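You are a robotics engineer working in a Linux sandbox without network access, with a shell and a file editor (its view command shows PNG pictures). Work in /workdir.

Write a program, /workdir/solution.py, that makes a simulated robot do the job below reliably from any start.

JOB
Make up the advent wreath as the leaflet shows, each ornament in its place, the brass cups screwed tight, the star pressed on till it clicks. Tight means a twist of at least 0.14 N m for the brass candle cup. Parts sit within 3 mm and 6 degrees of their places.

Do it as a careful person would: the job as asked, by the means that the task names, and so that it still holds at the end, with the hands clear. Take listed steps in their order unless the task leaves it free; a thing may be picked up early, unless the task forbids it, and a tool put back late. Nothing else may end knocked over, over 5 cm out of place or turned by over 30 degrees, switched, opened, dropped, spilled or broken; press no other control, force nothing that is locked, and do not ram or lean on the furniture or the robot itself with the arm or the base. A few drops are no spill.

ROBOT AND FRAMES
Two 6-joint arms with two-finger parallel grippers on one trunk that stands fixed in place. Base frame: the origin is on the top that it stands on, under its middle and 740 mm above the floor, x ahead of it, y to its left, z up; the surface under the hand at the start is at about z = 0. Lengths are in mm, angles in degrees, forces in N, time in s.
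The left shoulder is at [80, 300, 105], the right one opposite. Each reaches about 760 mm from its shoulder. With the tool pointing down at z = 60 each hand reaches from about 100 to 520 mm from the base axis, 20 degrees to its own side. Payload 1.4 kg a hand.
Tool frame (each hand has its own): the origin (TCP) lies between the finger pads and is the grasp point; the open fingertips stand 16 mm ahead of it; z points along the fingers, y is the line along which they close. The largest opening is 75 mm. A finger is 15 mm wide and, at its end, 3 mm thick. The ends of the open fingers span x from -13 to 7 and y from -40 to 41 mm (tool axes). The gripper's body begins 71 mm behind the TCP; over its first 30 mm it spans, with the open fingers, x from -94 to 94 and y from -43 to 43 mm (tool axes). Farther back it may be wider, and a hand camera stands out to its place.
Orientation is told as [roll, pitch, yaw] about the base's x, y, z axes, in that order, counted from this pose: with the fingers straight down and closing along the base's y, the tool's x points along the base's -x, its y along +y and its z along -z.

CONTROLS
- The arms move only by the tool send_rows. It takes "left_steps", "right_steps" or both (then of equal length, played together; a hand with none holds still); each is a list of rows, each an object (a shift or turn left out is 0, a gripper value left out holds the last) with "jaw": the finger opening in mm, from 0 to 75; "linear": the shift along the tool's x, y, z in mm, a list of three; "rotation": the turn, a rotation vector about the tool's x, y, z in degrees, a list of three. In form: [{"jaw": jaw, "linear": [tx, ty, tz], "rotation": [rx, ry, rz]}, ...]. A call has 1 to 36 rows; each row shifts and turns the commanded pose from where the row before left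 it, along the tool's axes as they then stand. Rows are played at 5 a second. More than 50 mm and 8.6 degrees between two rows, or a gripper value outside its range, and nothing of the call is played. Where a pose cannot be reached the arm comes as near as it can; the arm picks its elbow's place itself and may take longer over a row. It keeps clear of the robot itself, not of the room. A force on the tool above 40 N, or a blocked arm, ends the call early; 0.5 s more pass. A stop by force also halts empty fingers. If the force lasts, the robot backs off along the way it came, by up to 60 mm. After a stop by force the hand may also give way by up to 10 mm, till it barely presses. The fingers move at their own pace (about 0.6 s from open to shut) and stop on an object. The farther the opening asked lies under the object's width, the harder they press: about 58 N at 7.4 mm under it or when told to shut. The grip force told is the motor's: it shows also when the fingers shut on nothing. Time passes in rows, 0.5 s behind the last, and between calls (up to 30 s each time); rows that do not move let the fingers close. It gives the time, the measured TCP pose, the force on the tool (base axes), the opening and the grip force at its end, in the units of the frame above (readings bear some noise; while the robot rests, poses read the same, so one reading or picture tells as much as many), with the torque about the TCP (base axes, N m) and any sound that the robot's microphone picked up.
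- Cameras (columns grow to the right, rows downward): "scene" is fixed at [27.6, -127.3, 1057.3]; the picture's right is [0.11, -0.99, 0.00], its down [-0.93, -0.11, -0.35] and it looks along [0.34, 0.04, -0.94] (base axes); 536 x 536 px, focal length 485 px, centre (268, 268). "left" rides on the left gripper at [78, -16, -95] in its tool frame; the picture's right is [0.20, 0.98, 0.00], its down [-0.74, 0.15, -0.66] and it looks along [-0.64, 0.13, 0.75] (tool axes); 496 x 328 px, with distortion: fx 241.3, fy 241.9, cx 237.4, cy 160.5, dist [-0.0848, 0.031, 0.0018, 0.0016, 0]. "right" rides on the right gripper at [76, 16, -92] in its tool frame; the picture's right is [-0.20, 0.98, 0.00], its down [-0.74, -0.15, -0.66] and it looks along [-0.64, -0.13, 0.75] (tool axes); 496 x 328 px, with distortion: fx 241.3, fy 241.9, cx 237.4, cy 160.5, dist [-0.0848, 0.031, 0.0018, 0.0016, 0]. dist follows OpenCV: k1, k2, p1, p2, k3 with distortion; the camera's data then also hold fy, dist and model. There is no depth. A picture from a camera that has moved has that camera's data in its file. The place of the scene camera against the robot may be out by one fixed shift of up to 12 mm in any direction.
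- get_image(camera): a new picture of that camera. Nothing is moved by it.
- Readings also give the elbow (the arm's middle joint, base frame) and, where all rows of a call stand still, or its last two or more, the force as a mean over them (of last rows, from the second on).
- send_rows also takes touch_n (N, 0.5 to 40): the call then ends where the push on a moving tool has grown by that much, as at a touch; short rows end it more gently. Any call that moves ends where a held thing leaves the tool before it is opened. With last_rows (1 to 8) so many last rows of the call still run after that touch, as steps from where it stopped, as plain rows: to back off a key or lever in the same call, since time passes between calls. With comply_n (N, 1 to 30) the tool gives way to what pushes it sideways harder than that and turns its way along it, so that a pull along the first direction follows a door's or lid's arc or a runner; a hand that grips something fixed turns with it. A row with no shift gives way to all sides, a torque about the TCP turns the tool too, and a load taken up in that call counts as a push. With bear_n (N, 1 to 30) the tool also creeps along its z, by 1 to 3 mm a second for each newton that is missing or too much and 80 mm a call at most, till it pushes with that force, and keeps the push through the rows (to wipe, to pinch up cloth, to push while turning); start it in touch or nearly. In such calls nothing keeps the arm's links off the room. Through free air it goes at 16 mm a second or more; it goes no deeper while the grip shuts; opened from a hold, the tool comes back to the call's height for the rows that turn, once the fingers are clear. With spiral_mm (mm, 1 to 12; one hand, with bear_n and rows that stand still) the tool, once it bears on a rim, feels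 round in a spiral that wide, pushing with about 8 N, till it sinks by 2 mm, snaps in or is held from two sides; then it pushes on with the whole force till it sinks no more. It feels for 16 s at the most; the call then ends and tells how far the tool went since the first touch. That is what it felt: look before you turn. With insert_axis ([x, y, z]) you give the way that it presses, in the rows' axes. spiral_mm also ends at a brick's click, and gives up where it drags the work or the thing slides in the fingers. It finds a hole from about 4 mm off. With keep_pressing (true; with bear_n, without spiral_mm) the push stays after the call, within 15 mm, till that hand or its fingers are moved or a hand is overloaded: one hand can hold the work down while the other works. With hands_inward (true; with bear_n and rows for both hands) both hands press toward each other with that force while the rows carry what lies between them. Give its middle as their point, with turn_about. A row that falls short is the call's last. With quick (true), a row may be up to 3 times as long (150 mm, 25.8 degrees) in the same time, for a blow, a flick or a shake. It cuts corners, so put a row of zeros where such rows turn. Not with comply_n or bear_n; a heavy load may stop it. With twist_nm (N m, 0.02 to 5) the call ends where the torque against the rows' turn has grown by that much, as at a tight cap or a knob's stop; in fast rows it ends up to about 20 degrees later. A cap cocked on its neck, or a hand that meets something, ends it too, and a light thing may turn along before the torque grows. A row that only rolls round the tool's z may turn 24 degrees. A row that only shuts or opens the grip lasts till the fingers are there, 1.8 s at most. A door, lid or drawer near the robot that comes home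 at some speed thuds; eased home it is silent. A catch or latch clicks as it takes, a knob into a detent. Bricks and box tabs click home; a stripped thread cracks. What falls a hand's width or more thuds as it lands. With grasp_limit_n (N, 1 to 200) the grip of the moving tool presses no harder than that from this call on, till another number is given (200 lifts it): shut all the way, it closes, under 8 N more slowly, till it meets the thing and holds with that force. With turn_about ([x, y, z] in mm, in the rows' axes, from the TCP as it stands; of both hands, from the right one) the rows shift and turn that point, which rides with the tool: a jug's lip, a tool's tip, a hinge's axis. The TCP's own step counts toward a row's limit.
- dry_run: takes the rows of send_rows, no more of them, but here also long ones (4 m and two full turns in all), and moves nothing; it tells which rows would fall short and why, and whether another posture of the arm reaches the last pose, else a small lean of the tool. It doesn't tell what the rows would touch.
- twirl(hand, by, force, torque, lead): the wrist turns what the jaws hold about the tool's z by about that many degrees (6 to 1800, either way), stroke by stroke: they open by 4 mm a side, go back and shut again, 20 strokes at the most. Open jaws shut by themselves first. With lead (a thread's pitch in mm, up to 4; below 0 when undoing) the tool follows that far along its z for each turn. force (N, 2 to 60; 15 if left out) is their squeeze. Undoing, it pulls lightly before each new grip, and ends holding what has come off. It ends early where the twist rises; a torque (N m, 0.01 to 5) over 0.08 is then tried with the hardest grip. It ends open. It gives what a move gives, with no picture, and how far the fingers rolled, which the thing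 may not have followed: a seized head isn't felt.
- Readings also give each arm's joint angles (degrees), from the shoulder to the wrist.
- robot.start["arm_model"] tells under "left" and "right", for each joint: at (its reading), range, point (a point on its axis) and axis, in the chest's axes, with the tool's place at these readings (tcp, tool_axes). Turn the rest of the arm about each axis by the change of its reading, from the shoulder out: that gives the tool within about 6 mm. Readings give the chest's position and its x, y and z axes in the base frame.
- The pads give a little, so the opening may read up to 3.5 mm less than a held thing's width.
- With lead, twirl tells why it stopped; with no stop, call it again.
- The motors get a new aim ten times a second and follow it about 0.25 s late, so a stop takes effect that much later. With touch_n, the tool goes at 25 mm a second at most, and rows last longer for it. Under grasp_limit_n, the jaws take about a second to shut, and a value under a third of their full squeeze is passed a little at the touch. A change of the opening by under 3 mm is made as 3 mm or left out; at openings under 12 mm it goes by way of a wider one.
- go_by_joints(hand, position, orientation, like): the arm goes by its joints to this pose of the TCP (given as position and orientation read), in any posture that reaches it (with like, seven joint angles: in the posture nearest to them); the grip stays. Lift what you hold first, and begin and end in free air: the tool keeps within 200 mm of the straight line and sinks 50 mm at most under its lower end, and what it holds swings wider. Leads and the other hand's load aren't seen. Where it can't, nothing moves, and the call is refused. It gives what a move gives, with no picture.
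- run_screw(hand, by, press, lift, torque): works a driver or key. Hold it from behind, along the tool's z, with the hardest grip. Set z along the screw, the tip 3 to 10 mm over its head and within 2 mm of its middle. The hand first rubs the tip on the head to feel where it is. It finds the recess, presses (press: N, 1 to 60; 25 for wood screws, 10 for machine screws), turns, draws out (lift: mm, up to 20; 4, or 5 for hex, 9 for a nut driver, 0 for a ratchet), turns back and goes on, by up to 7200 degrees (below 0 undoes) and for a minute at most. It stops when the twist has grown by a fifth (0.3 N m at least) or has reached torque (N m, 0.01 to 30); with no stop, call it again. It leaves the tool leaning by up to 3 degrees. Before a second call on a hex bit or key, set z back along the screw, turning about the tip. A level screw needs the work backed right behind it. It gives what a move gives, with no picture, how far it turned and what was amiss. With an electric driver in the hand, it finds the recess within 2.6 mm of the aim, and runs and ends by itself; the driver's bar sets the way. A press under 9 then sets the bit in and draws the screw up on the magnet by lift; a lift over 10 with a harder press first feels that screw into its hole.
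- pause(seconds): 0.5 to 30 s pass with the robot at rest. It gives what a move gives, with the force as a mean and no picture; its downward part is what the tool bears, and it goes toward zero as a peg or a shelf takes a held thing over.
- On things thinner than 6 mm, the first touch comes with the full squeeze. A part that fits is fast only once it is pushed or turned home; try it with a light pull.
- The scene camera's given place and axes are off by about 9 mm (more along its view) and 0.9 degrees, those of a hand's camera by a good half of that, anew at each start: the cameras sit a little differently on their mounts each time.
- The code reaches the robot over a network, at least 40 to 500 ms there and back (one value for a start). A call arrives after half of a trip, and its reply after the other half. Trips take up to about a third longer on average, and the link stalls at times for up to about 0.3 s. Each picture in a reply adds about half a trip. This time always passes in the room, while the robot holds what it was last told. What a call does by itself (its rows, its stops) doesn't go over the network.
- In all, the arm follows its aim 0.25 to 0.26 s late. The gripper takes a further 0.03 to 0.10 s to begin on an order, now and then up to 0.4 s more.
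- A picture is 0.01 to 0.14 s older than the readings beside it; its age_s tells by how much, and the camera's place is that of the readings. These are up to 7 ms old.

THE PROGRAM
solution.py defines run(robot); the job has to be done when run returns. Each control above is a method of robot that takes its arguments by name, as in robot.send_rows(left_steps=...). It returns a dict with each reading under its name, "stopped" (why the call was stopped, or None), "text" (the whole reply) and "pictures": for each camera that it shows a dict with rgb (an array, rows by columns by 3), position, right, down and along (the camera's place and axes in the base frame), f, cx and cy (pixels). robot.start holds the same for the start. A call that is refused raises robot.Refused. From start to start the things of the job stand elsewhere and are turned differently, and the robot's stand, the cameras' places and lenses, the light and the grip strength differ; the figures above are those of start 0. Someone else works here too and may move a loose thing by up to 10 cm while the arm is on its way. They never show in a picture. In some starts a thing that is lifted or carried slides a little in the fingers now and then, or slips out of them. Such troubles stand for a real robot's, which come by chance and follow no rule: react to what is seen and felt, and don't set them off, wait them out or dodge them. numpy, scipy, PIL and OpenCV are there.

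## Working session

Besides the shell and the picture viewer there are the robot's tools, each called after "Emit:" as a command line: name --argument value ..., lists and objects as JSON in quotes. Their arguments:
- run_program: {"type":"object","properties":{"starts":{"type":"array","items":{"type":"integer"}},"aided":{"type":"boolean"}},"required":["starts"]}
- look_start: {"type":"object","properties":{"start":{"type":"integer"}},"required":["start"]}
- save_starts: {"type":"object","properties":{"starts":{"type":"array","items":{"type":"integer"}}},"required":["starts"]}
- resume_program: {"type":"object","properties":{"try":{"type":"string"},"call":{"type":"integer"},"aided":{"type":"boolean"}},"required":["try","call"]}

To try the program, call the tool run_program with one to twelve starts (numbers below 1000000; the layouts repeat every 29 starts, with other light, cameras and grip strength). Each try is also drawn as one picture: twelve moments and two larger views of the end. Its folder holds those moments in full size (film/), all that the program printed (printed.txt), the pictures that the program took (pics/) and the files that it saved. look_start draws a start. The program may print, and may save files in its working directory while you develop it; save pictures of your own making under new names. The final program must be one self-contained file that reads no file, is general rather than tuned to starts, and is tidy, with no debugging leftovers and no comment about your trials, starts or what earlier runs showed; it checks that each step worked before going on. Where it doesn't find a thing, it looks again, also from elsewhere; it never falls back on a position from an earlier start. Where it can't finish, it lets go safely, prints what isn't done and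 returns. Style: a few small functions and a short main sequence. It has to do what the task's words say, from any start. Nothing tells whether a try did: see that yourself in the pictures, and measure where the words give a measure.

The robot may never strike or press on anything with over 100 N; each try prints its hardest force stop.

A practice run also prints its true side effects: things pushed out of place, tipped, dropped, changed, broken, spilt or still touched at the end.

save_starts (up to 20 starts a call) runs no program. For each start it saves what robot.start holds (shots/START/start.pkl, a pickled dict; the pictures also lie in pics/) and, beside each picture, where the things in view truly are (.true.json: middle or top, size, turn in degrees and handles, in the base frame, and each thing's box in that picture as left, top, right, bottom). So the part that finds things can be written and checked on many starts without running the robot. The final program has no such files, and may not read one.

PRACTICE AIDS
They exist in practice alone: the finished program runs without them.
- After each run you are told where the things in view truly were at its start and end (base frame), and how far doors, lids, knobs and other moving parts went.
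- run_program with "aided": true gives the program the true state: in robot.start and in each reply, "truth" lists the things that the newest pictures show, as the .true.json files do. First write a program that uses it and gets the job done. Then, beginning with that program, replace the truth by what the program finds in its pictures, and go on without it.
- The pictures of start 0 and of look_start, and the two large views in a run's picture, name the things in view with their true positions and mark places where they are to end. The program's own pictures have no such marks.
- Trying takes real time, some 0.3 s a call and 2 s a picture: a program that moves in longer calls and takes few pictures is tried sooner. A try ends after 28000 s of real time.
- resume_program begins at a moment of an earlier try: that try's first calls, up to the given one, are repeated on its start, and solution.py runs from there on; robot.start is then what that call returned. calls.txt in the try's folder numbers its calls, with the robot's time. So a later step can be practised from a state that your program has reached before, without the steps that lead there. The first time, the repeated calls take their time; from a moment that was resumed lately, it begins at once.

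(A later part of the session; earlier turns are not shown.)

```bash
cd /workdir; cat src/e_plan.py src/f_site.py
```

```text
from d_shapes import *
# ---------------------------------------------------------------- keeping clear

TRAVEL_GAP = 25.


def solid(pose, half, radius):
    """A box with its upright edges rounded off; with no length and width it is a cylinder."""
    return np.r_[pose[0], pose[1].ravel(), half, radius]


def part_solids(part):
    solids = []
    for colour, points, _ in part.shape:
        low, high = points.min(0), points.max(0)
        half = (high - low) / 2
        radius = 0.5 if colour == "grey" else half[:2].min()
        solids.append(solid(compose(part.pose, ((low + high) / 2, LEVEL)), half - [radius, radius, 0], radius))
    return solids


def part_balls(part):
    """Balls that fill out a part, in its own frame."""
    balls = []
    for _, points, _ in part.shape:
        radius, low, high = abs(points[:, :2]).max(), points[:, 2].min(), points[:, 2].max()
        inset = min(0.7 * radius, (high - low) / 2)
        balls += [(0, 0, z, radius) for z in np.linspace(low + inset, high - inset, int((high - low) / (radius + 3)) + 1)]
    return np.array(balls)


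def rod(a, b, radius):
    return solid(((a + b) / 2, swing(UP, b - a)), (0, 0, norm(b - a) / 2 + 0.7 * radius), radius)


def clearance(balls, solids):
    """The least gap between each set of balls (x, y, z, radius) and the solids."""
    axes = solids[:, 3:12].reshape(-1, 3, 3).astype(np.float32)
    middles = np.einsum("mi,mij->jm", solids[:, :3], axes).astype(np.float32)
    half, radius = solids[:, 12:15].T.astype(np.float32), solids[:, 15].astype(np.float32)
    balls = balls.astype(np.float32)
    x, y, z = (abs(balls[..., :3] @ axes[:, :, k].T - middles[k]) - half[k] for k in range(3))
    across = np.sqrt(np.maximum(x, 0) ** 2 + np.maximum(y, 0) ** 2) - radius
    gap = np.sqrt(np.maximum(across, 0) ** 2 + np.maximum(z, 0) ** 2) + np.minimum(np.maximum(across, z), 0)
    return (gap.min(-1) - balls[..., 3]).min(-1)


def finger_balls(jaw):
    balls = []
    for z in (13.6, 7, -1, -10, -20, -32, -45, -59):
        front = np.interp(z, [-70, -41, -1, 16], [-75, -47, -16, -3])
        r = np.interp(z, [-49, -13, 16], [12, 3.5, 1.5])
        for x in np.linspace(front + r, 6.5 - r, int((6.5 - front) / (8 + r)) + 2):
            balls += [(x, side * (jaw / 2 + r), z, r) for side in (-1, 1)]
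    return np.array(balls)


def body_balls(sign):
    """The gripper's body, the wrist and the camera on its bracket."""
    balls = [(x, y, -81, 16) for x in np.linspace(-79, -7, 5) for y in np.linspace(-32, 32, 4)]
    balls += [(x, y, z, 4) for x in (-90, 4) for y in (-42, 42) for z in (-72, -97)]
    balls += [(-44, 0, z, 36) for z in (-118, -142, -166)]
    balls += [(x, y * sign, z, r) for x, y, z, r in ((86, -17, -104, 25), (58, -12, -116, 17), (34, -8, -120, 17),
                                                     (10, -4, -122, 17))]
    return np.array(balls)


def carried(balls, poses):
    """Balls of the tool's frame at each of these tool poses."""
    points = balls[:, :3] @ np.swapaxes(poses[1], -1, -2) + poses[0][..., None, :]
    return np.concatenate([points, np.broadcast_to(balls[:, 3:], points.shape[:-1] + (1,))], -1)


def strung(a, b, count, radius):
    points = np.linspace(a, b, count, axis=-2)
    return np.concatenate([points, np.full(points.shape[:-1] + (1,), radius)], -1)


def arm_solids(arm):
    """The room that the other arm has to leave to this one."""
    elbow, hinge, wrist, tool = links(arm.base, arm.q)
    hand = [solid(compose(tool, (np.array(at), LEVEL)), half, 35) for at, half in
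            (((-43, 0, -45), (45, 45, 85)), ((60, 0, -110), (45, 25, 55)))]
    return hand + [rod(arm.root * [1, 1, 0], arm.root, 60), rod(arm.root, elbow, 65), rod(elbow, hinge, 75),
                   rod(hinge, wrist, 75), rod(wrist, tool[0] - 100 * tool[1][:, 2], 75)]


def arm_gap(arm, postures, things, ground, jaw, load):
    """How far the arm, with a load of balls, stays from things, ground and itself. The fingers may skim the ground."""
    elbow, hinge, wrist, tools = links(arm.base, postures)
    fingers = carried(finger_balls(jaw), tools)
    body = carried(np.vstack([body_balls(arm.sign), load]), tools)
    hand = np.concatenate([fingers, body], -2)
    upper = strung(np.broadcast_to(arm.root, elbow.shape), elbow, 7, 38)
    limbs = np.concatenate([strung(elbow, hinge, 7, 50), strung(hinge, wrist, 2, 42), upper[..., 3:, :]], -2)
    own = clearance(hand, np.array([rod(arm.root * [1, 1, 0], arm.root - 10 * UP, 48)]))
    own = np.minimum(own, (norm(hand[..., None, :3] - upper[..., None, :, :3]).min(-1) - hand[..., 3] - 38).min(-1))
    skim = clearance(fingers, ground)
    return np.min([own, clearance(np.concatenate([hand, limbs], -2), things), 10 + skim, 8 + 4 * skim,
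                   clearance(np.concatenate([body, limbs], -2), ground)], axis=0)


def waypoints(arm, ends, count):
    """Postures to pass through: above the two ends, folded up, and scattered in between."""
    folded = [np.r_[q[0], HOME[1:4], q[4:] * share] for q in ends for share in (0, 1)]
    raised = [q + np.array([0, -1, more, -more / 2, 0, 0]) * by for q in ends for by in (5, 10, 20, 35)
              for more in (-0.7, 0, 0.7)]
    anchors = np.array(list(ends) + folded)
    mixed = CHANCE.dirichlet(np.full(len(anchors), 0.3), count) @ anchors
    return np.vstack([folded, raised, mixed + CHANCE.normal(0, [10, 10, 12, 15, 15, 20], (count, 6))])


def route(arm, goal, gap):
    """A clear way of postures from here to the goal; gap(postures) tells how clear they are."""
    ends = np.array([arm.q, goal])
    end_places, end_gaps = forward(arm.base, ends)[0], gap(ends)

    def clear(postures):
        away = norm(forward(arm.base, postures)[0][:, None] - end_places)
        return gap(postures) > np.minimum((end_gaps - 2 + 0.2 * away).min(1), TRAVEL_GAP)

    for count in (20, 150):
        nodes = waypoints(arm, ends, count)
        nodes = np.vstack([ends, nodes[clear(nodes) & (arm.room(nodes) > 3)]])
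        cost = norm((nodes[:, None] - nodes) * [1, 1, 1, 0.5, 0.5, 0.3]) + 8
        legs = {}
        for _ in range(2 * count):
            towards, chain = dijkstra(cost, indices=1, return_predecessors=True)[1], [0]
            while chain[-1] not in (1, -9999):
                chain.append(towards[chain[-1]])
            if chain[-1] != 1:
                break
            for a, b in zip(chain, chain[1:]):
                if (a, b) not in legs:
                    legs[a, b] = arm.sweep(nodes[a], nodes[b])
                    if not clear(np.linspace(nodes[a], nodes[b], 2 * len(legs[a, b]) + 1)[1:-1]).all():
                        cost[a, b] = cost[b, a] = np.inf
                        break
            else:
                return np.vstack([np.vstack([legs[leg], legs[leg][-1:]]) for leg in zip(chain, chain[1:])])
    raise Trouble(f"no clear way for the {arm.side} arm")
from e_plan import *
import hook  #DEV
# ---------------------------------------------------------------- the work place


class Site:
    """What is known of the work place: the arms, the wreath, the boards and the parts."""

    def __init__(self, robot):
        self.arms = [Arm(robot, "left"), Arm(robot, "right")]
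        self.wreath = self.middle = None   # its pose now, and where on the table it stood at first
        self.parts, self.boards = [], []
        self.unseen = True   # while so, the hands stay above anything that may stand on the table

    def note(self, *words):  #DEV
        say("[%d]" % self.arms[0].robot.n, *words)  #DEV
    def truth(self, part, foot=None): return hook.truth(self, part, foot)  #DEV
    def checkpoint(self): hook.checkpoint(self)  #DEV

    def other(self, arm):
        return self.arms[arm is self.arms[0]]

    def missing(self):
        return [kind for kind in KINDS if sum(part.kind == kind for part in self.parts) < KINDS[kind].count]

    def in_seat(self, kind, seat):
        return next((part for part in self.parts if (part.kind, part.seat) == (kind, seat)), None)

    def clicked(self):
        return any("snap" in arm.sounds for arm in self.arms)

    def room(self):
        """The robot's trunk, and the walls and the leaflet, which stand about the wreath."""
        boxes = (([0, 1050, 0], (2000, 490, 2000), LEVEL), ([0, -1100, 0], (2000, 495, 2000), LEVEL),
                 ([880, 0, 0], (495, 2000, 2000), LEVEL), ([256, 0, 126], (25, 265, 140), spin(1, 18)))
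        return [solid((0 * UP, LEVEL), (0, 0, 60), 60), solid((0 * UP, LEVEL), (0, 0, 1200), 35)] + [
            solid((self.middle + at, R), half, 5) for at, half, R in boxes]

    def ground(self):
        """The table, the wreath's base and the boards' plates."""
        base = solid((self.wreath[0] * [1, 1, 0.5], LEVEL), (0, 0, WREATH_TOP / 2), WREATH_RADIUS + 2)
        return [solid((-500 * UP, LEVEL), (2000, 2000, 500), 1), base] + [part_solids(board)[0] for board in self.boards]

    def things(self, but=()):
        """The boards' rails and the parts that are not in a hand."""
        but = [*but, *(arm.load for arm in self.arms)]
        return [piece for board in self.boards for piece in part_solids(board)[1:]] + [
            piece for part in self.parts if part not in but for piece in part_solids(part)]

    def level(self, point):
        """The height of the table, board, rail or wreath under a point."""
        solids = np.array(self.ground() + self.things(but=self.parts))
        return next((z for z in (WREATH_TOP, 26., 8.) if clearance(np.array([[*point[:2], z - 1, 0]]), solids) < 0), 0.)

    def gap(self, arm, jaw, but=(), laden=True):
        """A function that tells how clear of everything the arm is in each of some postures."""
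        things = self.room() + self.things(but) + arm_solids(self.other(arm))
        things += [solid((np.array([600., 0, 0]), LEVEL), (480, 900, 122), 5)] * self.unseen
        load = carried(part_balls(arm.load), arm.held) if arm.load and laden else np.zeros((0, 4))
        return lambda postures: arm_gap(arm, postures, np.array(things), np.array(self.ground()), jaw, load)

    def travel(self, arm, posture, jaw=None):
        if norm(posture - arm.q) > 3 or jaw:
            arm.run(route(arm, posture, self.gap(arm, jaw or arm.width)), jaw=jaw, still=1)
        arm.free_height = arm.pose[0][2]

    def park(self, arm):
        self.travel(arm, HOME)


def wreath_viewpoints(site, arm, count=9):
    """Postures as unlike each other as can be, each of which shows most of the wreath's marks."""
    yaw, lean, side, x, y, z = CHANCE.uniform([-100, -5, -25, -140, -140, 150], [100, 50, 25, 140, 140, 300], (6000, 6)).T
    tools = site.wreath[0] * [1, 1, 0] + np.c_[x, y, z], tool_axes(bearing(site.wreath[0] - arm.root) + yaw, lean, side)
    postures, cameras = arm.joints(tools), compose(tools, arm.mount)
    shown = arm.blind.sees(arm.blind.project(put(site.wreath, MARKS), cameras), 12).sum(1)
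    sights = cameras[0] - site.wreath[0]
    postures = postures[(shown >= 8) & (arm.room(postures) > 5) & (norm(sights) < 370) & (unit(sights)[:, 2] > 0.65)][:250]
    postures = postures[site.gap(arm, 75)(postures) > TRAVEL_GAP]
    chosen = [arm.q]
    for _ in range(count):
        chosen.append(postures[norm((postures[:, None] - chosen) * [3, 2, 1.5, 0.7, 1, 0.6]).min(1).argmax()])
    return sorted(chosen[1:], key=lambda q: q[5])


def first_view(arm, wreath):
    """Looks about from high up until the wreath shows. Gives the view and the wreath's rough x, y and yaw."""
    for target in (wreath[:2], [300, 110 * arm.sign], [300, -110 * arm.sign], [420, 0], [200, 0]):
        target = np.r_[target, WREATH_TOP]
        arm.follow(arm.sweep(arm.q, arm.joints(viewing_pose(arm, target, bearing(target - arm.root), 22, 0, 340))))
        view = arm.look()
        if found := match_marks(view, wreath[2], 45):
            return view, found
    raise Trouble("the wreath is not to be seen")


def learn_arms(site):
    """Finds the wreath and calibrates both arms on it."""
    wreath, views = np.array([320., 0., 0.]), []
    for arm in site.arms:
        arm.follow(np.vstack([up := arm.line((arm.pose[0] + 70 * UP, tool_axes(0, 20))), arm.sweep(up[-1], HOME)]), jaw=75)
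    for arm in site.arms:
        view, found = first_view(arm, wreath)
        wreath = calibrate([arm], [view], found)
        site.wreath, site.middle = wreath_pose(*wreath), wreath * [1, 1, 0]
        views.append(view)
        for q in wreath_viewpoints(site, arm):
            site.travel(arm, q)
            view = arm.look()
            if match_marks(view, wreath[2], 20):
                views.append(view)
        site.park(arm)
    wreath = calibrate(site.arms, views, wreath)
    for arm in site.arms:
        arm.tips = find_fingertips([view for view in views if view.arm is arm])
    wreath = calibrate(site.arms, views, wreath)
    site.wreath, site.middle = wreath_pose(*wreath), wreath * [1, 1, 0]
    site.note("learnt", wreath, round(calibrate.rms, 2), len(views))  #DEV


def viewpoints(arm, targets, near, far, count):
    """Scattered postures from which the arm's camera looks at one of the targets, and the camera's poses."""
    aims = targets[CHANCE.integers(len(targets), size=count)]
    yaw, lean, side, distance = CHANCE.uniform([-115, -25, -25, near], [115, 45, 25, far], (count, 4)).T
    postures = arm.joints(viewing_pose(arm, aims, bearing(aims - arm.root) + yaw, lean, side, distance))
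    postures = postures[arm.room(postures) > 4]
    return postures, compose(forward(arm.base, postures), arm.mount)


def survey_postures(site, arm, cells, count):
    """A few postures that between them show each cell of the table from several sides."""
    postures, cameras = viewpoints(arm, cells, 260, 420, 3000)
    clear = site.gap(arm, 75)(postures) > TRAVEL_GAP
    postures, cameras = postures[clear], (cameras[0][clear], cameras[1][clear])
    sights = cameras[0][:, None] - cells
    worth = arm.blind.sees(arm.blind.project(cells, cameras), 18) * np.clip(unit(sights)[..., 2] * 5 - 2.5, 0, 1)
    worth *= np.minimum(330 / norm(sights), 1) ** 2
    chosen = []
    for _ in range(count):
        chosen.append(worth.sum(1).argmax())
        alike = (unit(sights) * unit(sights[chosen[-1]])).sum(-1) > np.cos(np.radians(22))
        worth *= np.where(worth[chosen[-1]] > 0, np.where(alike, 0.15, 0.45), 1)
    order = [arm.q]
    left = list(postures[chosen])
    while left:
        order.append(left.pop(np.argmin([norm(q - order[-1]) for q in left])))
    return order[1:]


def table_cells(site, step):
    x, y = np.mgrid[-250:240:step, -530:540:step].reshape(2, -1)
    cells = np.c_[x, y, 0 * x + 20] + site.middle
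    return cells[cells[:, 0] > 110]


def survey_views(site, arm, cells, count):
    views = []
    for q in survey_postures(site, arm, cells, count):
        site.travel(arm, q, 75)
        views.append(arm.look())
    site.park(arm)
    return views
```

```bash
cd /workdir; cat src/g_find.py src/h_grasp.py
```

```text
from f_site import *
# ---------------------------------------------------------------- finding the things


def find_board(site, views, sign):
    """The board on one side of the wreath: a rectangle darker and bluer than the table."""
    x, y = np.mgrid[-190:230:2, 90:510:2]
    ground = np.stack([x, y * sign, 0 * x], -1) + site.middle + 8 * UP
    layers = []
    for view in views:
        masks, pixels = colour_masks(view), view.project(ground)
        rgb = np.log(sample(view.rgb, pixels) * view.balance + 0.01)
        plain = view.sees(pixels, 2) & (sample(masks["plain"].view(np.uint8), pixels) > 0)
        layers.append(np.ma.array(np.minimum(rgb @ [2.5, 0.5, -2], -0.3), mask=~plain))
    shade = np.ma.median(np.ma.stack(layers), axis=0)
    shade = shade.filled(np.ma.median(shade)).astype(np.float32)
    best = -np.inf
    offsets = np.stack(np.mgrid[-140:141:2, -140:141:2], -1)
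    for yaw in np.arange(-30, 30.1, 1.5):
        out = (abs((offsets * [1, sign]) @ spin(2, yaw)[:2, :2]) - [85, 110]).max(-1)
        frame = np.where(abs(out) < 8, np.sign(out), 0)
        frame[frame < 0] *= (frame > 0).sum() / (frame < 0).sum()
        match = cv2.filter2D(shade, -1, frame.astype(np.float32))[40:-40, 50:-50]
        if match.max() > best:
            i, j = np.unravel_index(match.argmax(), match.shape)
            best, pose = match.max(), (ground[i + 40, j + 50] * [1, 1, 0], spin(2, yaw))
    return Part("candle board" if sign > 0 else "trimmings board", pose)


def true_up(board, views, parts):
    """Moves a board onto the holes that show in it and the parts that stand in them."""
    marks = [(view, find_marks(view.rgb)) for view in views]
    points = np.vstack([view.on_level(found[:, :2], 26)[found[:, 2] < 0.25] for view, found in marks if len(found)]
                       + [part.pose[0] for part in parts if part.floor == 26] * 3 + [np.zeros((0, 3))])
    holes, prior = BOARD_HOLES[board.kind], near_pose(board.pose, [6, 6, 0.01], 0.01, 3)
    for reach in (15, 10, 5, 3):
        apart = norm((points[:, None] - put(board.pose, holes))[..., :2])
        near, own = apart.min(1) < reach, holes[apart.argmin(1)]
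        board.pose, = refine(lambda at: np.r_[(put(at, own) - points)[near, :2].ravel() * 2 / reach, prior(at)],
                             [board.pose], [board.pose[0]])


def colour_votes(views, cells, colours):
    """For each colour, the points above the cells that show it in several views and the ground in hardly any."""
    low, high = cells.min(0) - 18, cells.max(0) + 18
    grid = np.stack(np.meshgrid(np.arange(low[0], high[0], 5), np.arange(low[1], high[1], 5), np.arange(5, 105, 7.),
                                indexing="ij"), -1)
    votes = {colour: np.zeros(grid.shape[:-1], np.float32) for colour in [*colours, "plain"]}
    for view in views:
        pixels = view.project(grid)
        seen = view.sees(pixels)
        column, row = pixels[seen].round().astype(int).T
        for colour, count in votes.items():
            count[seen] += colour_masks(view)[colour][row, column]
    return grid, {colour: np.where((votes[colour] >= 2) & (votes[colour] >= 3 * votes["plain"]), votes[colour], 0)
                  for colour in colours}


def best_views(views, point, count=5):
    showing = [view for view in views if view.sees(view.project(point), 10)]
    return sorted(showing, key=lambda view: norm(view.pose[0] - point))[:count]


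def resting(kind, tilt, heading, point, level):
    """A part at rest on a level, with its core over a point."""
    R = spin(2, heading) @ spin(0, tilt)
    lowest = min((points @ R[2]).min() for _, points, _ in SHAPES[kind])
    return Part(kind, (np.r_[(point - R[:, 2] * KINDS[kind].core)[:2], level - lowest], R))


def guesses(site, kind, point):
    """The ways in which a part can stand or lie at a point."""
    level = site.level(point)
    out = [resting(kind, tilt, heading, point, level) for tilt in KINDS[kind].tilts
           for heading in (range(0, 360, 15) if tilt % 180 or kind == "star" else [0])]
    if level > 20 and kind not in ("cup", "star"):
        out.append(Part(kind, (np.r_[point[:2], level - 18], LEVEL), level))
    return out


def settled(views, guess, shift=(8, 8, 4), reaches=REACHES):
    """A resting part fitted to the views. What stands nearly upright stands upright."""
    core = KINDS[guess.kind].core
    stands = guess.tilt < 1 and guess.kind != "cup"
    part = fit_part(views, guess, near_pose(guess.pose, shift, *((0.5, 30) if stands else (12, 4)), core), reaches)
    if part.tilt < 9:
        R = swing(part.pose[1][:, 2], UP) @ part.pose[1]
        part.pose = part.core - core * UP, R
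    return part


def star_turns(star):
    """The five poses in which the star's points look the same."""
    middle = put(star.pose, 18 * UP)
    turns = [star.pose[1] @ spin(1, 72. * k) for k in range(5)]
    return [star.at((middle - 18 * R[:, 2], R)) for R in turns]


def sunk(site, part):
    """How deep a part reaches into the table, the wreath's base or a board's plate."""
    corners = put(part.pose, np.vstack([points for _, points, _ in part.shape]))
    return -clearance(np.c_[corners, 0 * corners[:, 0]], np.array(site.ground()))


def adrift(site, part):
    """How far a part floats above, or is sunk in, what it would rest on."""
    lowest = min(put(part.pose, points)[:, 2].min() for _, points, _ in part.shape)
    if part.floor > 0:
        return abs(lowest - part.floor + 18)
    return max(sunk(site, part), lowest - site.level(part.core))


def identify(site, views, kinds, point, known):
    """The part, of one of these kinds, that best explains what the views show at a point beside the known parts."""
    def rank(parts):
        for part in parts:
            part.score = likeness(views, part) - max(adrift(site, part) - 3, 0) / 40
        return sorted(parts, key=lambda part: -part.score)

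    views = [unhidden(view, Part(kinds[0], (point - KINDS[kinds[0]].core * UP, LEVEL)), known)
             for view in best_views(views, point)]
    tried = [guess for kind in kinds for guess in rank(guesses(site, kind, point))[:2]]
    tried += [guess for kind in kinds for guess in guesses(site, kind, point) if guess.tilt < 1 and kind != "star"]
    part = rank([settled(views, guess) for guess in tried])[0]
    if part.kind == "star" and part.tilt > 9:
        part = rank([settled(views, guess, 3, (3, 2, 1.5)) for guess in star_turns(part)])[0]
    return part


def densest(points, weights):
    tree = KDTree(points)
    point = points[np.argmax([weights[near].sum() for near in tree.query_ball_point(points, 13)])]
    for _ in range(3):
        near = tree.query_ball_point(point, 22)
        point = np.average(points[near], axis=0, weights=weights[near])
    return point


def find_parts(site, views, cells):
    """Adds the parts that show above the cells and are not yet known."""
    grid, votes = colour_votes(views, cells, dict.fromkeys(kind.colour for kind in KINDS.values()))
    ruled_out = (norm((grid - site.wreath[0])[..., :2]) < WREATH_RADIUS + 12) & (grid[..., 2] < WREATH_TOP + 6)
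    ruled_out |= norm(grid - put(site.wreath, BOW)) < 32
    ruled_out |= clearance(np.concatenate([grid, 0 * grid[..., :1]], -1)[..., None, :], np.array(site.room())) < 5
    for colour, weight in votes.items():
        points, weight = grid[(weight > 0) & ~ruled_out], weight[(weight > 0) & ~ruled_out]
        kinds = [kind for kind in KINDS if KINDS[kind].colour == colour]
        for _ in range(sum(KINDS[kind].count for kind in kinds) + 3):
            keep = np.ones(len(points), bool)
            for known in site.parts:
                keep &= clearance(np.c_[points, 0 * weight][:, None], np.array(part_solids(known))) > 8
            points, weight = points[keep], weight[keep]
            if weight.sum() < 15:
                break
            point = densest(points, weight)
            part = identify(site, views, kinds, point, site.parts)
            if part.score > 0.3: site.note("found", colour, point, part.kind, round(part.score, 2), part.pose[0], round(part.tilt))  #DEV
            site.parts += [part] * (part.score > 0.5)
            points, weight = points[norm(points - point) > 18], weight[norm(points - point) > 18]


def take_stock(site, arm, views, cells):
    """Adds what one arm's views show of the board and the parts on its side. Of surplus parts, the likeliest stay."""
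    if len(site.boards) < 2:
        site.boards.append(find_board(site, views, arm.sign))
    known = len(site.parts)
    find_parts(site, views, cells)
    true_up(site.boards[arm.sign < 0], views, site.parts)
    for part in site.parts[known:]:
        part.pose = settled([unhidden(view, part, site.parts) for view in best_views(views, part.core)], part).pose
        part.pose = shifted(part.pose, np.clip(sunk(site, part), 0, 4) * UP)
    site.parts.sort(key=lambda part: (part.seat is None, -part.score))
    site.parts = [part for i, part in enumerate(site.parts)
                  if sum(other.kind == part.kind for other in site.parts[:i]) < KINDS[part.kind].count]


def survey(site):
    """Finds all parts that are not on the wreath. While some are missing, it looks again from elsewhere."""
    site.parts = [part for part in site.parts if part.seat is not None]
    site.unseen = True
    cells, views = table_cells(site, 35), {arm: [] for arm in site.arms}
    for start in (120, -60, -60):
        for arm in site.arms:
            own = cells[(cells - site.middle)[:, 1] * arm.sign > start]
            if site.missing():
                views[arm] += survey_views(site, arm, own, 7)
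                take_stock(site, arm, views[arm], own)
    site.unseen = False
from g_find import *
# ---------------------------------------------------------------- measuring against the wreath

# Height of each kind's foot at the mouth of its seat, and at home in it.
DEPTHS = {"cup": (41, 38), "candle": (64, 45), "star": (130.4, 123.4)} | dict.fromkeys(
    ("fir", "blue", "gold", "cone", "rose"), (WREATH_TOP, 16.4))


def seated(site, kind, seat):
    """A part as it stands when it has been put in a seat."""
    mouth, home = DEPTHS[kind]
    return Part(kind, compose(site.wreath, (SEATS[seat] + (home - WREATH_TOP) * UP, LEVEL)),
                -99. if kind in ("cup", "star") else mouth)


def mark_misses(site, view, marks, reach):
    """A function that tells how badly a camera pose puts the wreath's free holes and studs on the marks found."""
    points = put(site.wreath, MARKS)
    apart = norm(view.project(points)[:, None] - marks[:, :2]) + 999 * (IS_STUD[:, None] != (marks[:, 2] > 0.25))
    near = apart.min(1, initial=999) < [reach * scale_at(view, point) + 1 for point in points]
    near &= view.sees(view.project(points)) & ~np.isin(range(9), [part.seat for part in site.parts])
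    pixels = marks[apart[near].argmin(1), :2] if near.any() else np.zeros((0, 2))
    view.landmarks = near.sum()
    return lambda camera: (view.project(points[near], camera) - pixels).ravel() / (0.15 * reach)


def measure(site, views, parts, prior):
    """Fits the views to the wreath and the cups fixed on it, and with them the parts; prior(cameras, poses) holds those.

    Each view keeps as its fix the motion that takes places on the wreath to where its arm finds them.
    """
    raw, marks = [view.pose for view in views], [find_marks(view.rgb) for view in views]
    cups = [part for part in site.parts if part.kind == "cup" and part.fast and part not in parts]
    steady = near_pose(site.wreath, [2.5, 2.5, 1.5], 0.5, 1)
    for reach in REACHES:
        fixed = [[mark_misses(site, view, found, reach)] + [edge_misses(unhidden(view, cup, site.parts), cup, reach)
                                                            for cup in cups] for view, found in zip(views, marks)]
        loose = [[edge_misses(unhidden(view, part, site.parts), part, reach) for part in parts] for view in views]

        def misses(*poses):
            cameras, places = poses[:len(views)], poses[len(views):]
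            out = [prior(cameras, places)]
            for camera, before, landmarks, edges in zip(cameras, raw, fixed, loose):
                out += [steady(compose(compose(before, inverse(camera)), site.wreath))]
                out += [term(camera=camera) for term in landmarks] + [term(at, camera) for term, at in zip(edges, places)]
            return np.concatenate(out)

        poses = refine(misses, [thing.pose for thing in views + parts],
                       [site.wreath[0]] * len(views) + [part.core for part in parts])
        for thing, pose in zip(views + parts, poses):
            thing.pose = pose
    for view, before in zip(views, raw):
        view.fix = compose(before, inverse(view.pose))


def shows_well(site, views, part):
    return likeness([unhidden(view, part, site.parts) for view in views], part) > 0.5


def in_fingers(arm):
    """A prior for the held part's pose in the tool's frame: it can slide and pivot only along the pads."""
    held, pad = arm.held, arm.grip.height * UP
    return lambda at: np.r_[(put(at, pad) - put(held, pad)) / [2, 0.6, 2], turn_of(at[1] @ held[1].T) / [1.5, 5, 1.5]]


def watch_post(site, arm, point):
    """A posture from which the free arm sees a point from the side of the one that works there, or None."""
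    worker = site.other(arm)
    postures, cameras = viewpoints(arm, point[None], 170, 360, 6000)
    sights, own = cameras[0] - point, compose(worker.pose, worker.mount)[0] - point
    worth = norm(np.cross(unit(sights), unit(own))) - norm(sights) / 500 - abs(unit(sights)[:, 2] - 0.62)
    order = np.argsort(-worth)[:900]
    beams = strung(point + 30 * unit(sights[order]), cameras[0][order], 25, 0)
    hand = carried(np.vstack([finger_balls(worker.width), body_balls(worker.sign)]), worker.pose)
    blocks = site.things() + [solid((at[:3], LEVEL), (0, 0, at[3]), at[3]) for at in hand[::2]]
    order = order[clearance(beams, np.array(blocks)) > 8]
    order = order[site.gap(arm, 75)(postures[order]) > TRAVEL_GAP] if len(order) else order
    return postures[order[0]] if len(order) else None


def side_view(arm, worker):
    """The free arm's view, in which the working hand counts as covering things."""
    view = arm.look()
    view.covered |= grown(hand_mask(view, compose(inverse(worker.pose), view.pose), worker.width), 2)
    return view


# ---------------------------------------------------------------- choosing a grip

# Height on the part; depth on the pads; opening; force; the part's width; the lift that clears the part;
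# turns about the part's axis that give the same grip; slant about the star's middle, to another pair of its points.
ANY_TURN = tuple(range(0, 360, 10))
Grip = collections.namedtuple("Grip", "height depth opening force width rise turns slant", defaults=(ANY_TURN, 0))
STAR_FACES = Grip(20, 8, 28, 45, 7, 32, (0, 180))
GRIPS = {
    "cup": [Grip(24.5, 6, 46, 40, 26, 30), Grip(4.5, 11.5, 44, 30, 23.5, 30)],
    "candle": [Grip(74, 9, 40, 25, 20, 42), Grip(55, 9, 40, 25, 20, 42)],
    "fir": [Grip(97, 6, 38, 25, 18.5, 36), Grip(66, 6, 52, 30, 30, 45)],
    "star": [STAR_FACES] + [Grip(23.6, 12.5, 48, 30, 33, 30, (90, 270), slant) for slant in (0, 72, 144)],
    "blue": [Grip(41, 6, 48, 30, 29, 36)],
    "gold": [Grip(41, 6, 48, 30, 29, 36)],
    "cone": [Grip(39, 6, 52, 25, 30.5, 40)],
    "rose": [Grip(39, 6, 56, 10, 34.5, 36)],
}
LEANS = np.arange(-180, 180, 6.)
LOOSE = 12.   # how far the fingers open to let go
Way = collections.namedtuple("Way", "worth spare part arm grip hold")


def holds(grip, leans, turns):
    """Tool poses in a part's frame, by lean and turn."""
    axes = tool_axes(0, np.asarray(leans, float)[..., None])
    slanted = compose((18 * UP, spin(0, grip.slant)), ((grip.height - 18) * UP - axes @ [0, 0, grip.depth], axes))
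    return compose((0 * UP, spin(2, np.asarray(turns, float))), slanted)


def ease(site, arm, part, grip, tools, jaw):
    """How many mm the arm has to spare, up to 20, at each of these tool poses on a part and above them."""
    rises = np.multiply.outer([0, 0.5, 1], grip.rise * UP).reshape(3, *[1] * (tools[0].ndim - 1), 3)
    postures, upward = arm.joints(shifted(tools, rises)), tools[1][..., 2, :]
    room, lean = arm.room(postures).min(0), np.degrees(np.arctan2(-upward[..., 0], -upward[..., 2]))
    spare = np.minimum(2 * room, 20 - 0.12 * abs(lean - 12))
    usable = (room > 0) & (abs(lean) < 100) & (abs(upward[..., 1]) < 0.6)
    if usable.any():
        body = carried(body_balls(arm.sign), (tools[0][usable], tools[1][usable]))
        gaps = site.gap(arm, jaw, [part], laden=False)(postures[:, usable]).min(0)
        spare[usable] = np.min([spare[usable], gaps, clearance(body, np.array(part_solids(part))) + 5], axis=0)
    return np.where(usable, spare + 0.01 * room, -99)


def turns_at(place, grip):
    return ANY_TURN if place.tilt < 1 else grip.turns


def chances(site, part, leaving=False):
    """The ease of every hold, by arm and grip, for taking a part or for leaving it there at any turn."""
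    table = {}
    for arm, grip in itertools.product(site.arms, GRIPS[part.kind]):
        turns, jaw = (turns_at(part, grip), grip.width + LOOSE) if leaving else (grip.turns, grip.opening)
        table[arm, grip] = ease(site, arm, part, grip, compose(part.pose, holds(grip, LEANS, turns)), jaw)
    return table


def best_way(part, here, there):
    """The hold that suits best both where a part is and where it is to go."""
    ways = []
    for arm, grip in here:
        taking, leaving = here[arm, grip], there[arm, grip].max(1, keepdims=True)
        spare = np.minimum(taking, leaving)
        worth = np.where(spare > 4, spare + 0.2 * (taking + leaving) - 2 * GRIPS[part.kind].index(grip), spare - 20)
        lean, turned = np.unravel_index(worth.argmax(), worth.shape)
        hold = [x[0] for x in holds(grip, LEANS[lean], [grip.turns[turned]])]
        ways.append(Way(worth.max(), spare[lean, turned], part, arm, grip, hold))
    return max(ways, key=lambda way: way.worth)


def free_spots(site, count):
    """Clear places on the table, well apart from each other and not far from the robot."""
    cells = table_cells(site, 20) * [1, 1, 0]
    cells = cells[abs(cells - site.middle)[:, 1] < 470]
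    solids = np.array(site.room() + site.ground()[1:] + site.things() + [rod(a.root * [1, 1, 0], a.root, 110) for a in site.arms])
    clear = clearance(np.c_[cells, 0 * cells[:, 0]][:, None] + [0, 0, 6, 0], solids)
    worth = np.minimum(clear, 75) - 0.15 * abs(np.min([norm(cells - arm.root) for arm in site.arms], axis=0) - 340)
    for _ in range(count):
        best = worth.argmax()
        yield cells[best], clear[best]
        worth[norm(cells - cells[best]) < 90] = -999


def resting_places(site, kind):
    """Poses in which a part can be put down for a while, spot by spot."""
    for spot, clear in free_spots(site, 10):
        if clear > 0.6 * KINDS[kind].core + 25:
            yield [resting(kind, tilt, heading, spot, 0) for tilt in KINDS[kind].stable
                   for heading in (range(0, 360, 30) if tilt else [0])]


def plan_way(site, parts, goal):
    """The way to take one of the parts, and where to: the goal or, if that is awkward, a place to take it anew."""
    there, heres = chances(site, goal, True), [chances(site, part) for part in parts]
    direct = max((best_way(part, here, there) for part, here in zip(parts, heres)), key=lambda way: way.worth)
    plans = [(direct.spare + 2, direct, goal)]
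    for places in resting_places(site, goal.kind):
        if max(plan[0] for plan in plans) > 7:
            break
        for place in places:
            between = chances(site, place)
            onward = best_way(place, between, there)
            way = max((best_way(part, here, between) for part, here in zip(parts, heres)), key=lambda way: way.worth)
            plans.append((min(way.spare, onward.spare - 3) + 0.05 * onward.worth, way, place))
    _, way, place = max(plans, key=lambda plan: plan[0])
    if way.spare < 1:
        raise Trouble(f"no hand can get at the {goal.kind}")
    return way, place
```

```bash
cd /workdir; cat src/i_job.py
```

```text
from h_grasp import *
# ---------------------------------------------------------------- taking and leaving


def close_on(arm, grip):
    arm.set_jaw(0, grip.force)
    if abs(arm.width - grip.width) > 2 + 0.15 * grip.width:
        raise Trouble(f"the fingers closed to {arm.width} mm instead of {grip.width}")


def let_go(arm):
    """Takes the strain off the arm and opens the fingers a little."""
    arm.follow([arm.q], free=False)
    arm.set_jaw(min(arm.width + LOOSE, 75), 30)
    arm.load = None


def rise(arm, by):
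    arm.move(shifted(arm.pose, by * UP), free=False)


def check_load(site, arm):
    """Sees how the part lies in the fingers."""
    part, tool, prior = arm.load, arm.pose, in_fingers(arm)
    part.pose, part.floor = compose(tool, arm.held), -99.
    view = arm.look()
    part.pose = fit_part([view], part, lambda at: prior(compose(inverse(tool), at))).pose
    site.note("  held", compose(inverse(tool), part.pose)[0] - arm.held[0], round(angle(compose(inverse(tool), part.pose)[1][:, 2], arm.held[1][:, 2]), 1), round(likeness([view], part), 2), arm.width, site.truth(part))  #DEV
    arm.held = compose(inverse(tool), part.pose)
    if likeness([view], part) < 0.4:
        raise Trouble(f"the {part.kind} is not in the fingers as it should be")


def look_closely(site, arm, part):
    """Corrects a part's pose from close by. Tells whether it lies much as was thought."""
    view, expected, others = arm.look(), part.pose, [other for other in site.parts if other is not part]
    clear = [unhidden(view, part, others)]
    fitted = settled(clear, part, (5, 5, 1.5))
    fresh = identify(site, [view], [part.kind], part.core, others) if likeness(clear, fitted) < 0.9 else fitted
    seen = fresh if fresh is not fitted and fresh.score > likeness(clear, fitted) + 0.12 else fitted
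    site.note("  seen", seen.core - part.core, round(seen.tilt), round(likeness(clear, fitted), 2), round(fresh.score, 2), site.truth(seen))  #DEV
    if likeness(clear, seen) < 0.5:
        raise Trouble(f"the {part.kind} is not where it was")
    part.pose, part.floor = seen.pose, seen.floor
    return seen is fitted and norm(part.pose[0] - expected[0]) < 8


def take(site, way):
    """Grips a part and lifts it. Tells whether it lay as planned for."""
    _, _, part, arm, grip, hold = way
    site.note("take", part.kind, arm.side, part.pose[0], round(part.tilt), "grip", GRIPS[part.kind].index(grip), "spare %.0f" % way.spare, "lean %.0f" % np.degrees(np.arctan2(-hold[1][2, 0], -hold[1][2, 2])))  #DEV
    site.travel(arm, arm.joints(shifted(compose(part.pose, hold), grip.rise * UP)), grip.opening)
    if not look_closely(site, arm, part):
        return False
    tool = shifted(compose(part.pose, hold), -1.5 * UP * (part.tilt > 60))
    arm.move(shifted(tool, 8 * UP))
    arm.follow(arm.run_up(tool), free=part.tilt < 60)
    close_on(arm, grip)
    arm.load, arm.grip, arm.held = part, grip, inverse(hold)
    rise(arm, grip.rise)
    check_load(site, arm)
    return True


def easiest_turn(site, arm, place):
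    """The ease with which the held part can be left at a place, and its pose there at the best turn about its axis."""
    turns = turns_at(place, arm.grip)
    poses = compose(place.pose, (np.zeros((len(turns), 3)), spin(2, np.subtract(turns, turns[0]))))
    spare = ease(site, arm, place, arm.grip, compose(poses, inverse(arm.held)), arm.width + LOOSE)
    return spare.max(), (poses[0][spare.argmax()], poses[1][spare.argmax()])


def carry(site, arm, place, height):
    """Brings the held part to a height above a place. Gives the pose that it will have there."""
    spare, pose = easiest_turn(site, arm, place)
    if spare < 1:
        raise Trouble(f"the {place.kind} cannot be put there as it is held")
    site.travel(arm, arm.joints(shifted(compose(pose, inverse(arm.held)), height * UP)))
    return pose


def put_down(site, arm, place):
    part, pose = arm.load, carry(site, arm, place, 20)
    site.note("put down", part.kind, pose[0], round(place.tilt))  #DEV
    check_load(site, arm)
    arm.move(shifted(compose(pose, inverse(arm.held)), -2 * UP), step=3, free=False)
    let_go(arm)
    part.pose, part.floor = pose, -99.
    rise(arm, arm.grip.rise)
    site.park(arm)


# ---------------------------------------------------------------- putting in

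def look_together(site, arm, watched):
    return [arm.look()] + ([side_view(site.other(arm), arm)] if watched else [])


def in_its_seat(site, part):
    """A prior that keeps a part near its seat."""
    mouth, home = DEPTHS[part.kind]
    upright = swing(part.pose[1][:, 2], UP) @ part.pose[1]
    return near_pose((seated(site, part.kind, part.seat).pose[0], upright), [2, 2, 4], 3, about=mouth - home)


def observe(site, arm, watched, goal):
    """Measures the held part against its seat. Gives the tool pose that has it home, and its foot's way from there."""
    part, fingers = arm.load, in_fingers(arm)
    part.pose = compose(arm.pose, arm.held)
    firs = [site.in_seat("fir", 8)] * (part.kind == "star")
    stands = [in_its_seat(site, fir) for fir in firs]
    views = look_together(site, arm, watched)

    def held(camera, pose):
        return compose(compose(arm.mount, inverse(camera)), pose)

    measure(site, views, [part] + firs, lambda cameras, poses: np.concatenate(
        [fingers(held(cameras[0], poses[0]))] + [stand(poses[1]) for stand in stands]))
    foot = put(firs[0].pose, (DEPTHS["star"][1] - DEPTHS["fir"][1]) * UP) if firs else goal[0]
    site.note("  obs", part.pose[0] - foot, "tilt %.1f" % part.tilt, "held", held(views[0].pose, part.pose)[0] - arm.held[0], "fix", *[put(v.fix, foot) - foot for v in views], [int(v.landmarks) for v in views], "like %.2f" % likeness([unhidden(v, part, site.parts) for v in views], part), site.truth(part, foot))  #DEV
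    arm.held = held(views[0].pose, part.pose)
    if not shows_well(site, views, part):
        raise Trouble(f"the {part.kind} is not in the fingers as it should be")
    return compose(compose(views[0].fix, (foot, goal[1])), inverse(arm.held)), part.pose[0] - foot


def find_mouth(site, arm, watched, goal):
    """Dips the held part at its seat until its foot is seen to go in. Gives how far it still is from home."""
    mouth, home = DEPTHS[arm.load.kind]
    depth, planned = mouth - home, arm.pose[1]
    for aside in [np.zeros(3)] * 3 + list(spin(2, [0, 180, 90, 270]) @ [1.2, 0, 0]):
        tool, _ = observe(site, arm, watched, goal)
        if norm(turn_of(tool[1] @ planned.T)) > 12:
            raise Trouble(f"the {arm.load.kind} has turned in the fingers")
        above = shifted(tool, aside + (depth + 3) * UP)
        arm.run(arm.run_up(above))
        arm.settle(above, 0.6)
        arm.move(shifted(tool, aside + (depth - 6) * UP), step=2, free=False)
        _, away = observe(site, arm, watched, goal)
        if away[2] < depth - 2 and norm(away[:2]) < 3:
            return away[2]
        rise(arm, 14)
    raise Trouble(f"the {arm.load.kind} does not go into its seat")


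def insert(site, arm, seat):
    """Puts the held part in a seat, while the other hand's camera watches from the side."""
    part, watcher = arm.load, site.other(arm)
    place, (mouth, home) = seated(site, part.kind, seat), DEPTHS[part.kind]
    goal = carry(site, arm, place, mouth - home + 12)
    post = watch_post(site, watcher, goal[0] + (mouth - home + 5) * UP)
    watched = post is not None
    site.note("insert", part.kind, seat, arm.side, arm.q, "watched", watched)  #DEV
    if watched:
        site.travel(watcher, post, 75)
    part.floor = place.floor
    left = find_mouth(site, arm, watched, goal)
    for force in (3, 10, 20):
        if left > 1.2 and part.kind != "cup":
            end = shifted(arm.pose, -left * UP)
            arm.move(end, step=3, free=False)
            arm.push(end, force)
            left = observe(site, arm, watched, goal)[1][2]
    let_go(arm)
    part.seat = seat
    rise(arm, arm.grip.rise)
    confirm(site, look_together(site, arm, watched), part)
    site.park(watcher)


def confirm(site, views, part):
    """Measures a part that should stand in its seat; if it does not, it counts as loose again."""
    prior = in_its_seat(site, part)
    measure(site, views, [part], lambda _, poses: prior(poses[0]))
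    away = part.pose[0] - seated(site, part.kind, part.seat).pose[0]
    site.note("  confirm", part.kind, away, "tilt %.1f" % part.tilt, "fix", *[put(v.fix, part.core) - part.core for v in views], [int(v.landmarks) for v in views], "like %.2f" % likeness([unhidden(v, part, site.parts) for v in views], part), site.truth(part))  #DEV
    if norm(away[:2]) > 4 or away[2] > 2.5 or part.tilt > 7 or not shows_well(site, views, part):
        part.seat = None
        raise Trouble(f"the {part.kind} does not stand in its seat")


def put_in(site, kind, seat):
    """Fetches a part, by way of a resting place if need be, and puts it in its seat."""
    goal = seated(site, kind, seat)
    for _ in range(6):
        if holders := [arm for arm in site.arms if arm.load]:
            return insert(site, holders[0], seat)
        loose = [part for part in site.parts if part.kind == kind and part.seat is None]
        if not loose:
            raise Trouble(f"no {kind} is to be found")
        for arm in site.arms:
            site.park(arm)
        way, place = plan_way(site, loose, goal)
        if take(site, way) and place is not goal:
            put_down(site, way.arm, place)
    raise Trouble(f"the {kind} cannot be brought to its seat")


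# ---------------------------------------------------------------- making fast

TIGHT = 0.32   # N m as read; the joints' friction is part of that
CUP_GRIP = GRIPS["cup"][0]


def longest_stroke(site, cup):
    """The arm that can turn a cup farthest in one go, and its holds along that stroke, 3 degrees apart."""
    leans, turns, strokes = np.arange(-10, 46, 5.), np.arange(360, 0, -6.), []
    for arm in site.arms:
        spare = ease(site, arm, cup, CUP_GRIP, compose(cup.pose, holds(CUP_GRIP, leans, turns)), 42)
        for lean, good in zip(leans, spare > 8):
            runs, _ = ndimage.label(np.tile(good, 2))
            run = np.flatnonzero(runs == np.bincount(runs, minlength=2)[1:].argmax() + 1)
            span = 6 * min(len(run) - 1, 34)
            strokes.append((span - 2 * abs(lean - 3), arm, lean, 360 - 6 * np.median(run) if len(run) else 0, span))
    _, arm, lean, middle, span = max(strokes, key=lambda stroke: stroke[0])
    site.note("screw", arm.side, lean, span)  #DEV
    if span < 30:
        raise Trouble("no hand can turn the cup")
    return arm, holds(CUP_GRIP, lean, middle + np.arange(span / 2, -span / 2 - 1, -3))


def turn_cup(arm, tools):
    """One stroke with the cup in the fingers. Tells whether the cup became tight in it."""
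    path = arm.joints(shifted(tools, arm.pose[0] - tools[0][0] - UP))
    if arm.follow(path[2::2], free=False, twist_nm=0.2):
        return False
    reached = norm(path - arm.q).argmin()
    for q in path[reached + 1:reached + 10]:
        arm.follow([q], still=1, free=False)
        say("    twist", arm.twist)  #DEV
        if arm.twist > TIGHT:
            return True
    return False


def screw(site, cup):
    """Screws a cup down its stud, stroke by stroke, until it is tight."""
    arm, stroke = longest_stroke(site, cup)
    site.park(site.other(arm))
    first = compose(cup.pose, (stroke[0][0], stroke[1][0]))
    site.travel(arm, arm.joints(shifted(first, CUP_GRIP.rise * UP)), 42)
    view = arm.look()
    confirm(site, [view], cup)
    axis = compose(view.fix, (seated(site, "cup", cup.seat).pose[0], site.wreath[1]))
    for turned in range(0, 2400, 3 * len(stroke[0])):
        tools = compose(shifted(axis, -min(turned / 360, 4) * UP), stroke)
        arm.run(arm.run_up((tools[0][0], tools[1][0])))
        close_on(arm, CUP_GRIP)
        tight = turn_cup(arm, tools)
        site.note("  stroke", turned, arm.pose[0] - tools[0][norm(arm.joints(tools) - arm.q).argmin()], arm.twist, arm.reply["stopped"], tight, site.truth(cup))  #DEV
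        let_go(arm)
        if tight:
            break
        back = arm.joints(shifted(tools, 4 * UP))
        arm.run(back[norm(back - arm.q).argmin()::-2])
    rise(arm, CUP_GRIP.rise)
    cup.pose = compose(site.wreath, (SEATS[cup.seat], LEVEL))
    confirm(site, [arm.look()], cup)
    if not tight or cup.pose[0][2] > WREATH_TOP + 2:
        raise Trouble("the cup does not screw down tight")
    cup.pose, cup.fast = compose(site.wreath, (SEATS[cup.seat], LEVEL)), True


def star_askew(site, star):
    """By how much the star has to turn to face the bow."""
    return wrap(bearing(site.wreath[1][:, 1]) - bearing(star.pose[1][:, 0]), 180)


def star_hold(site, star):
    """The arm and the hold by its faces with which the star can be turned to face the bow, and that turn."""
    askew, leans, ways = star_askew(site, star), np.arange(-10, 51, 5.), []
    for arm, by, side in itertools.product(site.arms, (askew, askew - np.copysign(180, askew)), STAR_FACES.turns):
        tools = compose(star.pose, holds(STAR_FACES, leans, side + np.linspace(0, by, 8)))
        spare = ease(site, arm, star, STAR_FACES, tools, STAR_FACES.opening).min(1)
        hold = [x[0] for x in holds(STAR_FACES, leans[spare.argmax()], [side])]
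        ways.append((spare.max() - abs(by) / 60, arm, hold, by))
    spare, arm, hold, by = max(ways, key=lambda way: way[0])
    site.note("press", arm.side, spare, by, np.degrees(np.arctan2(-hold[1][2, 0], -hold[1][2, 2])))  #DEV
    if spare < 0:
        raise Trouble("no hand can get at the star")
    return arm, hold, by


def press(site, star):
    """Turns the star to face the bow and presses it on until it clicks."""
    star.pose = star.pose[0], swing(star.pose[1][:, 2], UP) @ star.pose[1]
    arm, hold, by = star_hold(site, star)
    site.park(site.other(arm))
    site.travel(arm, arm.joints(shifted(compose(star.pose, hold), STAR_FACES.rise * UP)), STAR_FACES.opening)
    view = arm.look()
    confirm(site, [view], star)
    pose = compose(view.fix, (star.pose[0], spin(2, bearing(star.pose[1][:, 0]))))
    by += wrap(star_askew(site, star) - by, 180)
    arm.move(shifted(compose(pose, hold), 8 * UP))
    arm.run(arm.run_up(compose(pose, hold)))
    close_on(arm, STAR_FACES)
    tools = compose(compose(pose, (np.zeros((12, 3)), spin(2, np.linspace(0, by, 12)))), hold)
    arm.run(arm.joints(tools), free=False)
    for force in (6, 12, 18, 24, 30, 34):
        if not site.clicked():
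            arm.push((tools[0][-1], tools[1][-1]), force)
            site.note("  push", force, arm.pose[0] - tools[0][-1], arm.reply[arm.side + "_ft_force"])  #DEV
    arm.move((tools[0][-1], tools[1][-1]), free=False)
    let_go(arm)
    star.pose = star.pose[0], spin(2, by) @ star.pose[1]
    rise(arm, STAR_FACES.rise)
    confirm(site, [arm.look()], star)
    site.note("  askew", star_askew(site, star))  #DEV
    if not site.clicked() or abs(star_askew(site, star)) > 4.5:
        raise Trouble("the star is not pressed on facing the bow")
    star.fast = True


# ---------------------------------------------------------------- the job

# The leaflet's order, as kind and seat. Seats count anticlockwise from the one opposite the bow; 8 is the middle.
STEPS = [("cup", 7), ("cup", 5), ("cup", 1), ("cup", 3), ("fir", 8), ("star", 8), ("blue", 2), ("cone", 0), ("rose", 4),
         ("gold", 6), ("candle", 7), ("candle", 5), ("candle", 1), ("candle", 3)]
MAKE_FAST = {"cup": screw, "star": press}


def undone(site):
    parts = [site.in_seat(*step) for step in STEPS]
    return [step for step, part in zip(STEPS, parts) if not part or part.kind in MAKE_FAST and not part.fast]


def do_step(site, kind, seat):
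    if not site.in_seat(kind, seat):
        put_in(site, kind, seat)
    if kind in MAKE_FAST:
        MAKE_FAST[kind](site, site.in_seat(kind, seat))


def withdraw(site):
    """Takes both hands straight up and out of the way. A hand keeps the loose part that it still holds."""
    for arm in site.arms:
        arm.send([{}])
        if not arm.load or arm.width < 0.7 * arm.grip.width:
            let_go(arm)
        if arm.pose[0][2] < arm.free_height - 3:
            path = arm.line(shifted(arm.pose, (arm.free_height - arm.pose[0][2]) * UP), 8)
            arm.follow(path[arm.room(path) > -2], free=False)
    for arm in sorted(site.arms, key=lambda arm: -arm.pose[0][2]):
        site.park(arm)


def put_away(site, arm):
    """Puts the held part down on the table, as it suits the way it is held."""
    kind = arm.load.kind
    places = [resting(kind, tilt, heading, spot, 0) for spot, _ in free_spots(site, 3)
              for tilt in KINDS[kind].tilts if tilt % 180 == 0 or tilt > 60 for heading in range(0, 360 if tilt else 1, 30)]
    put_down(site, arm, max(places, key=lambda place: easiest_turn(site, arm, place)[0]))


def regroup(site, start_over):
    """After trouble: gets the hands clear and, unless one is to try again with what it holds, looks everything over."""
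    withdraw(site)
    for arm in site.arms:
        if arm.load and start_over:
            put_away(site, arm)
    if not any(arm.load for arm in site.arms):
        survey(site)


def work(site):
    troubles = collections.Counter()
    while todo := undone(site):
        try:
            do_step(site, *todo[0])
        except Trouble as trouble:
            site.note("TROUBLE", todo[0], trouble)  #DEV
            troubles[todo[0]] += 1
            if troubles[todo[0]] > 2:
                raise
            regroup(site, troubles[todo[0]] % 2 == 0)
        site.checkpoint()  #DEV


def run(robot):
    site = Site(robot)
    try:
        learn_arms(site)
        survey(site)
        site.checkpoint()  #DEV
        work(site)
    except Trouble as trouble:
        print("Stopped:", trouble)
    withdraw(site)
    print("Not done:", undone(site)) if undone(site) else print("The wreath is made up.")
```

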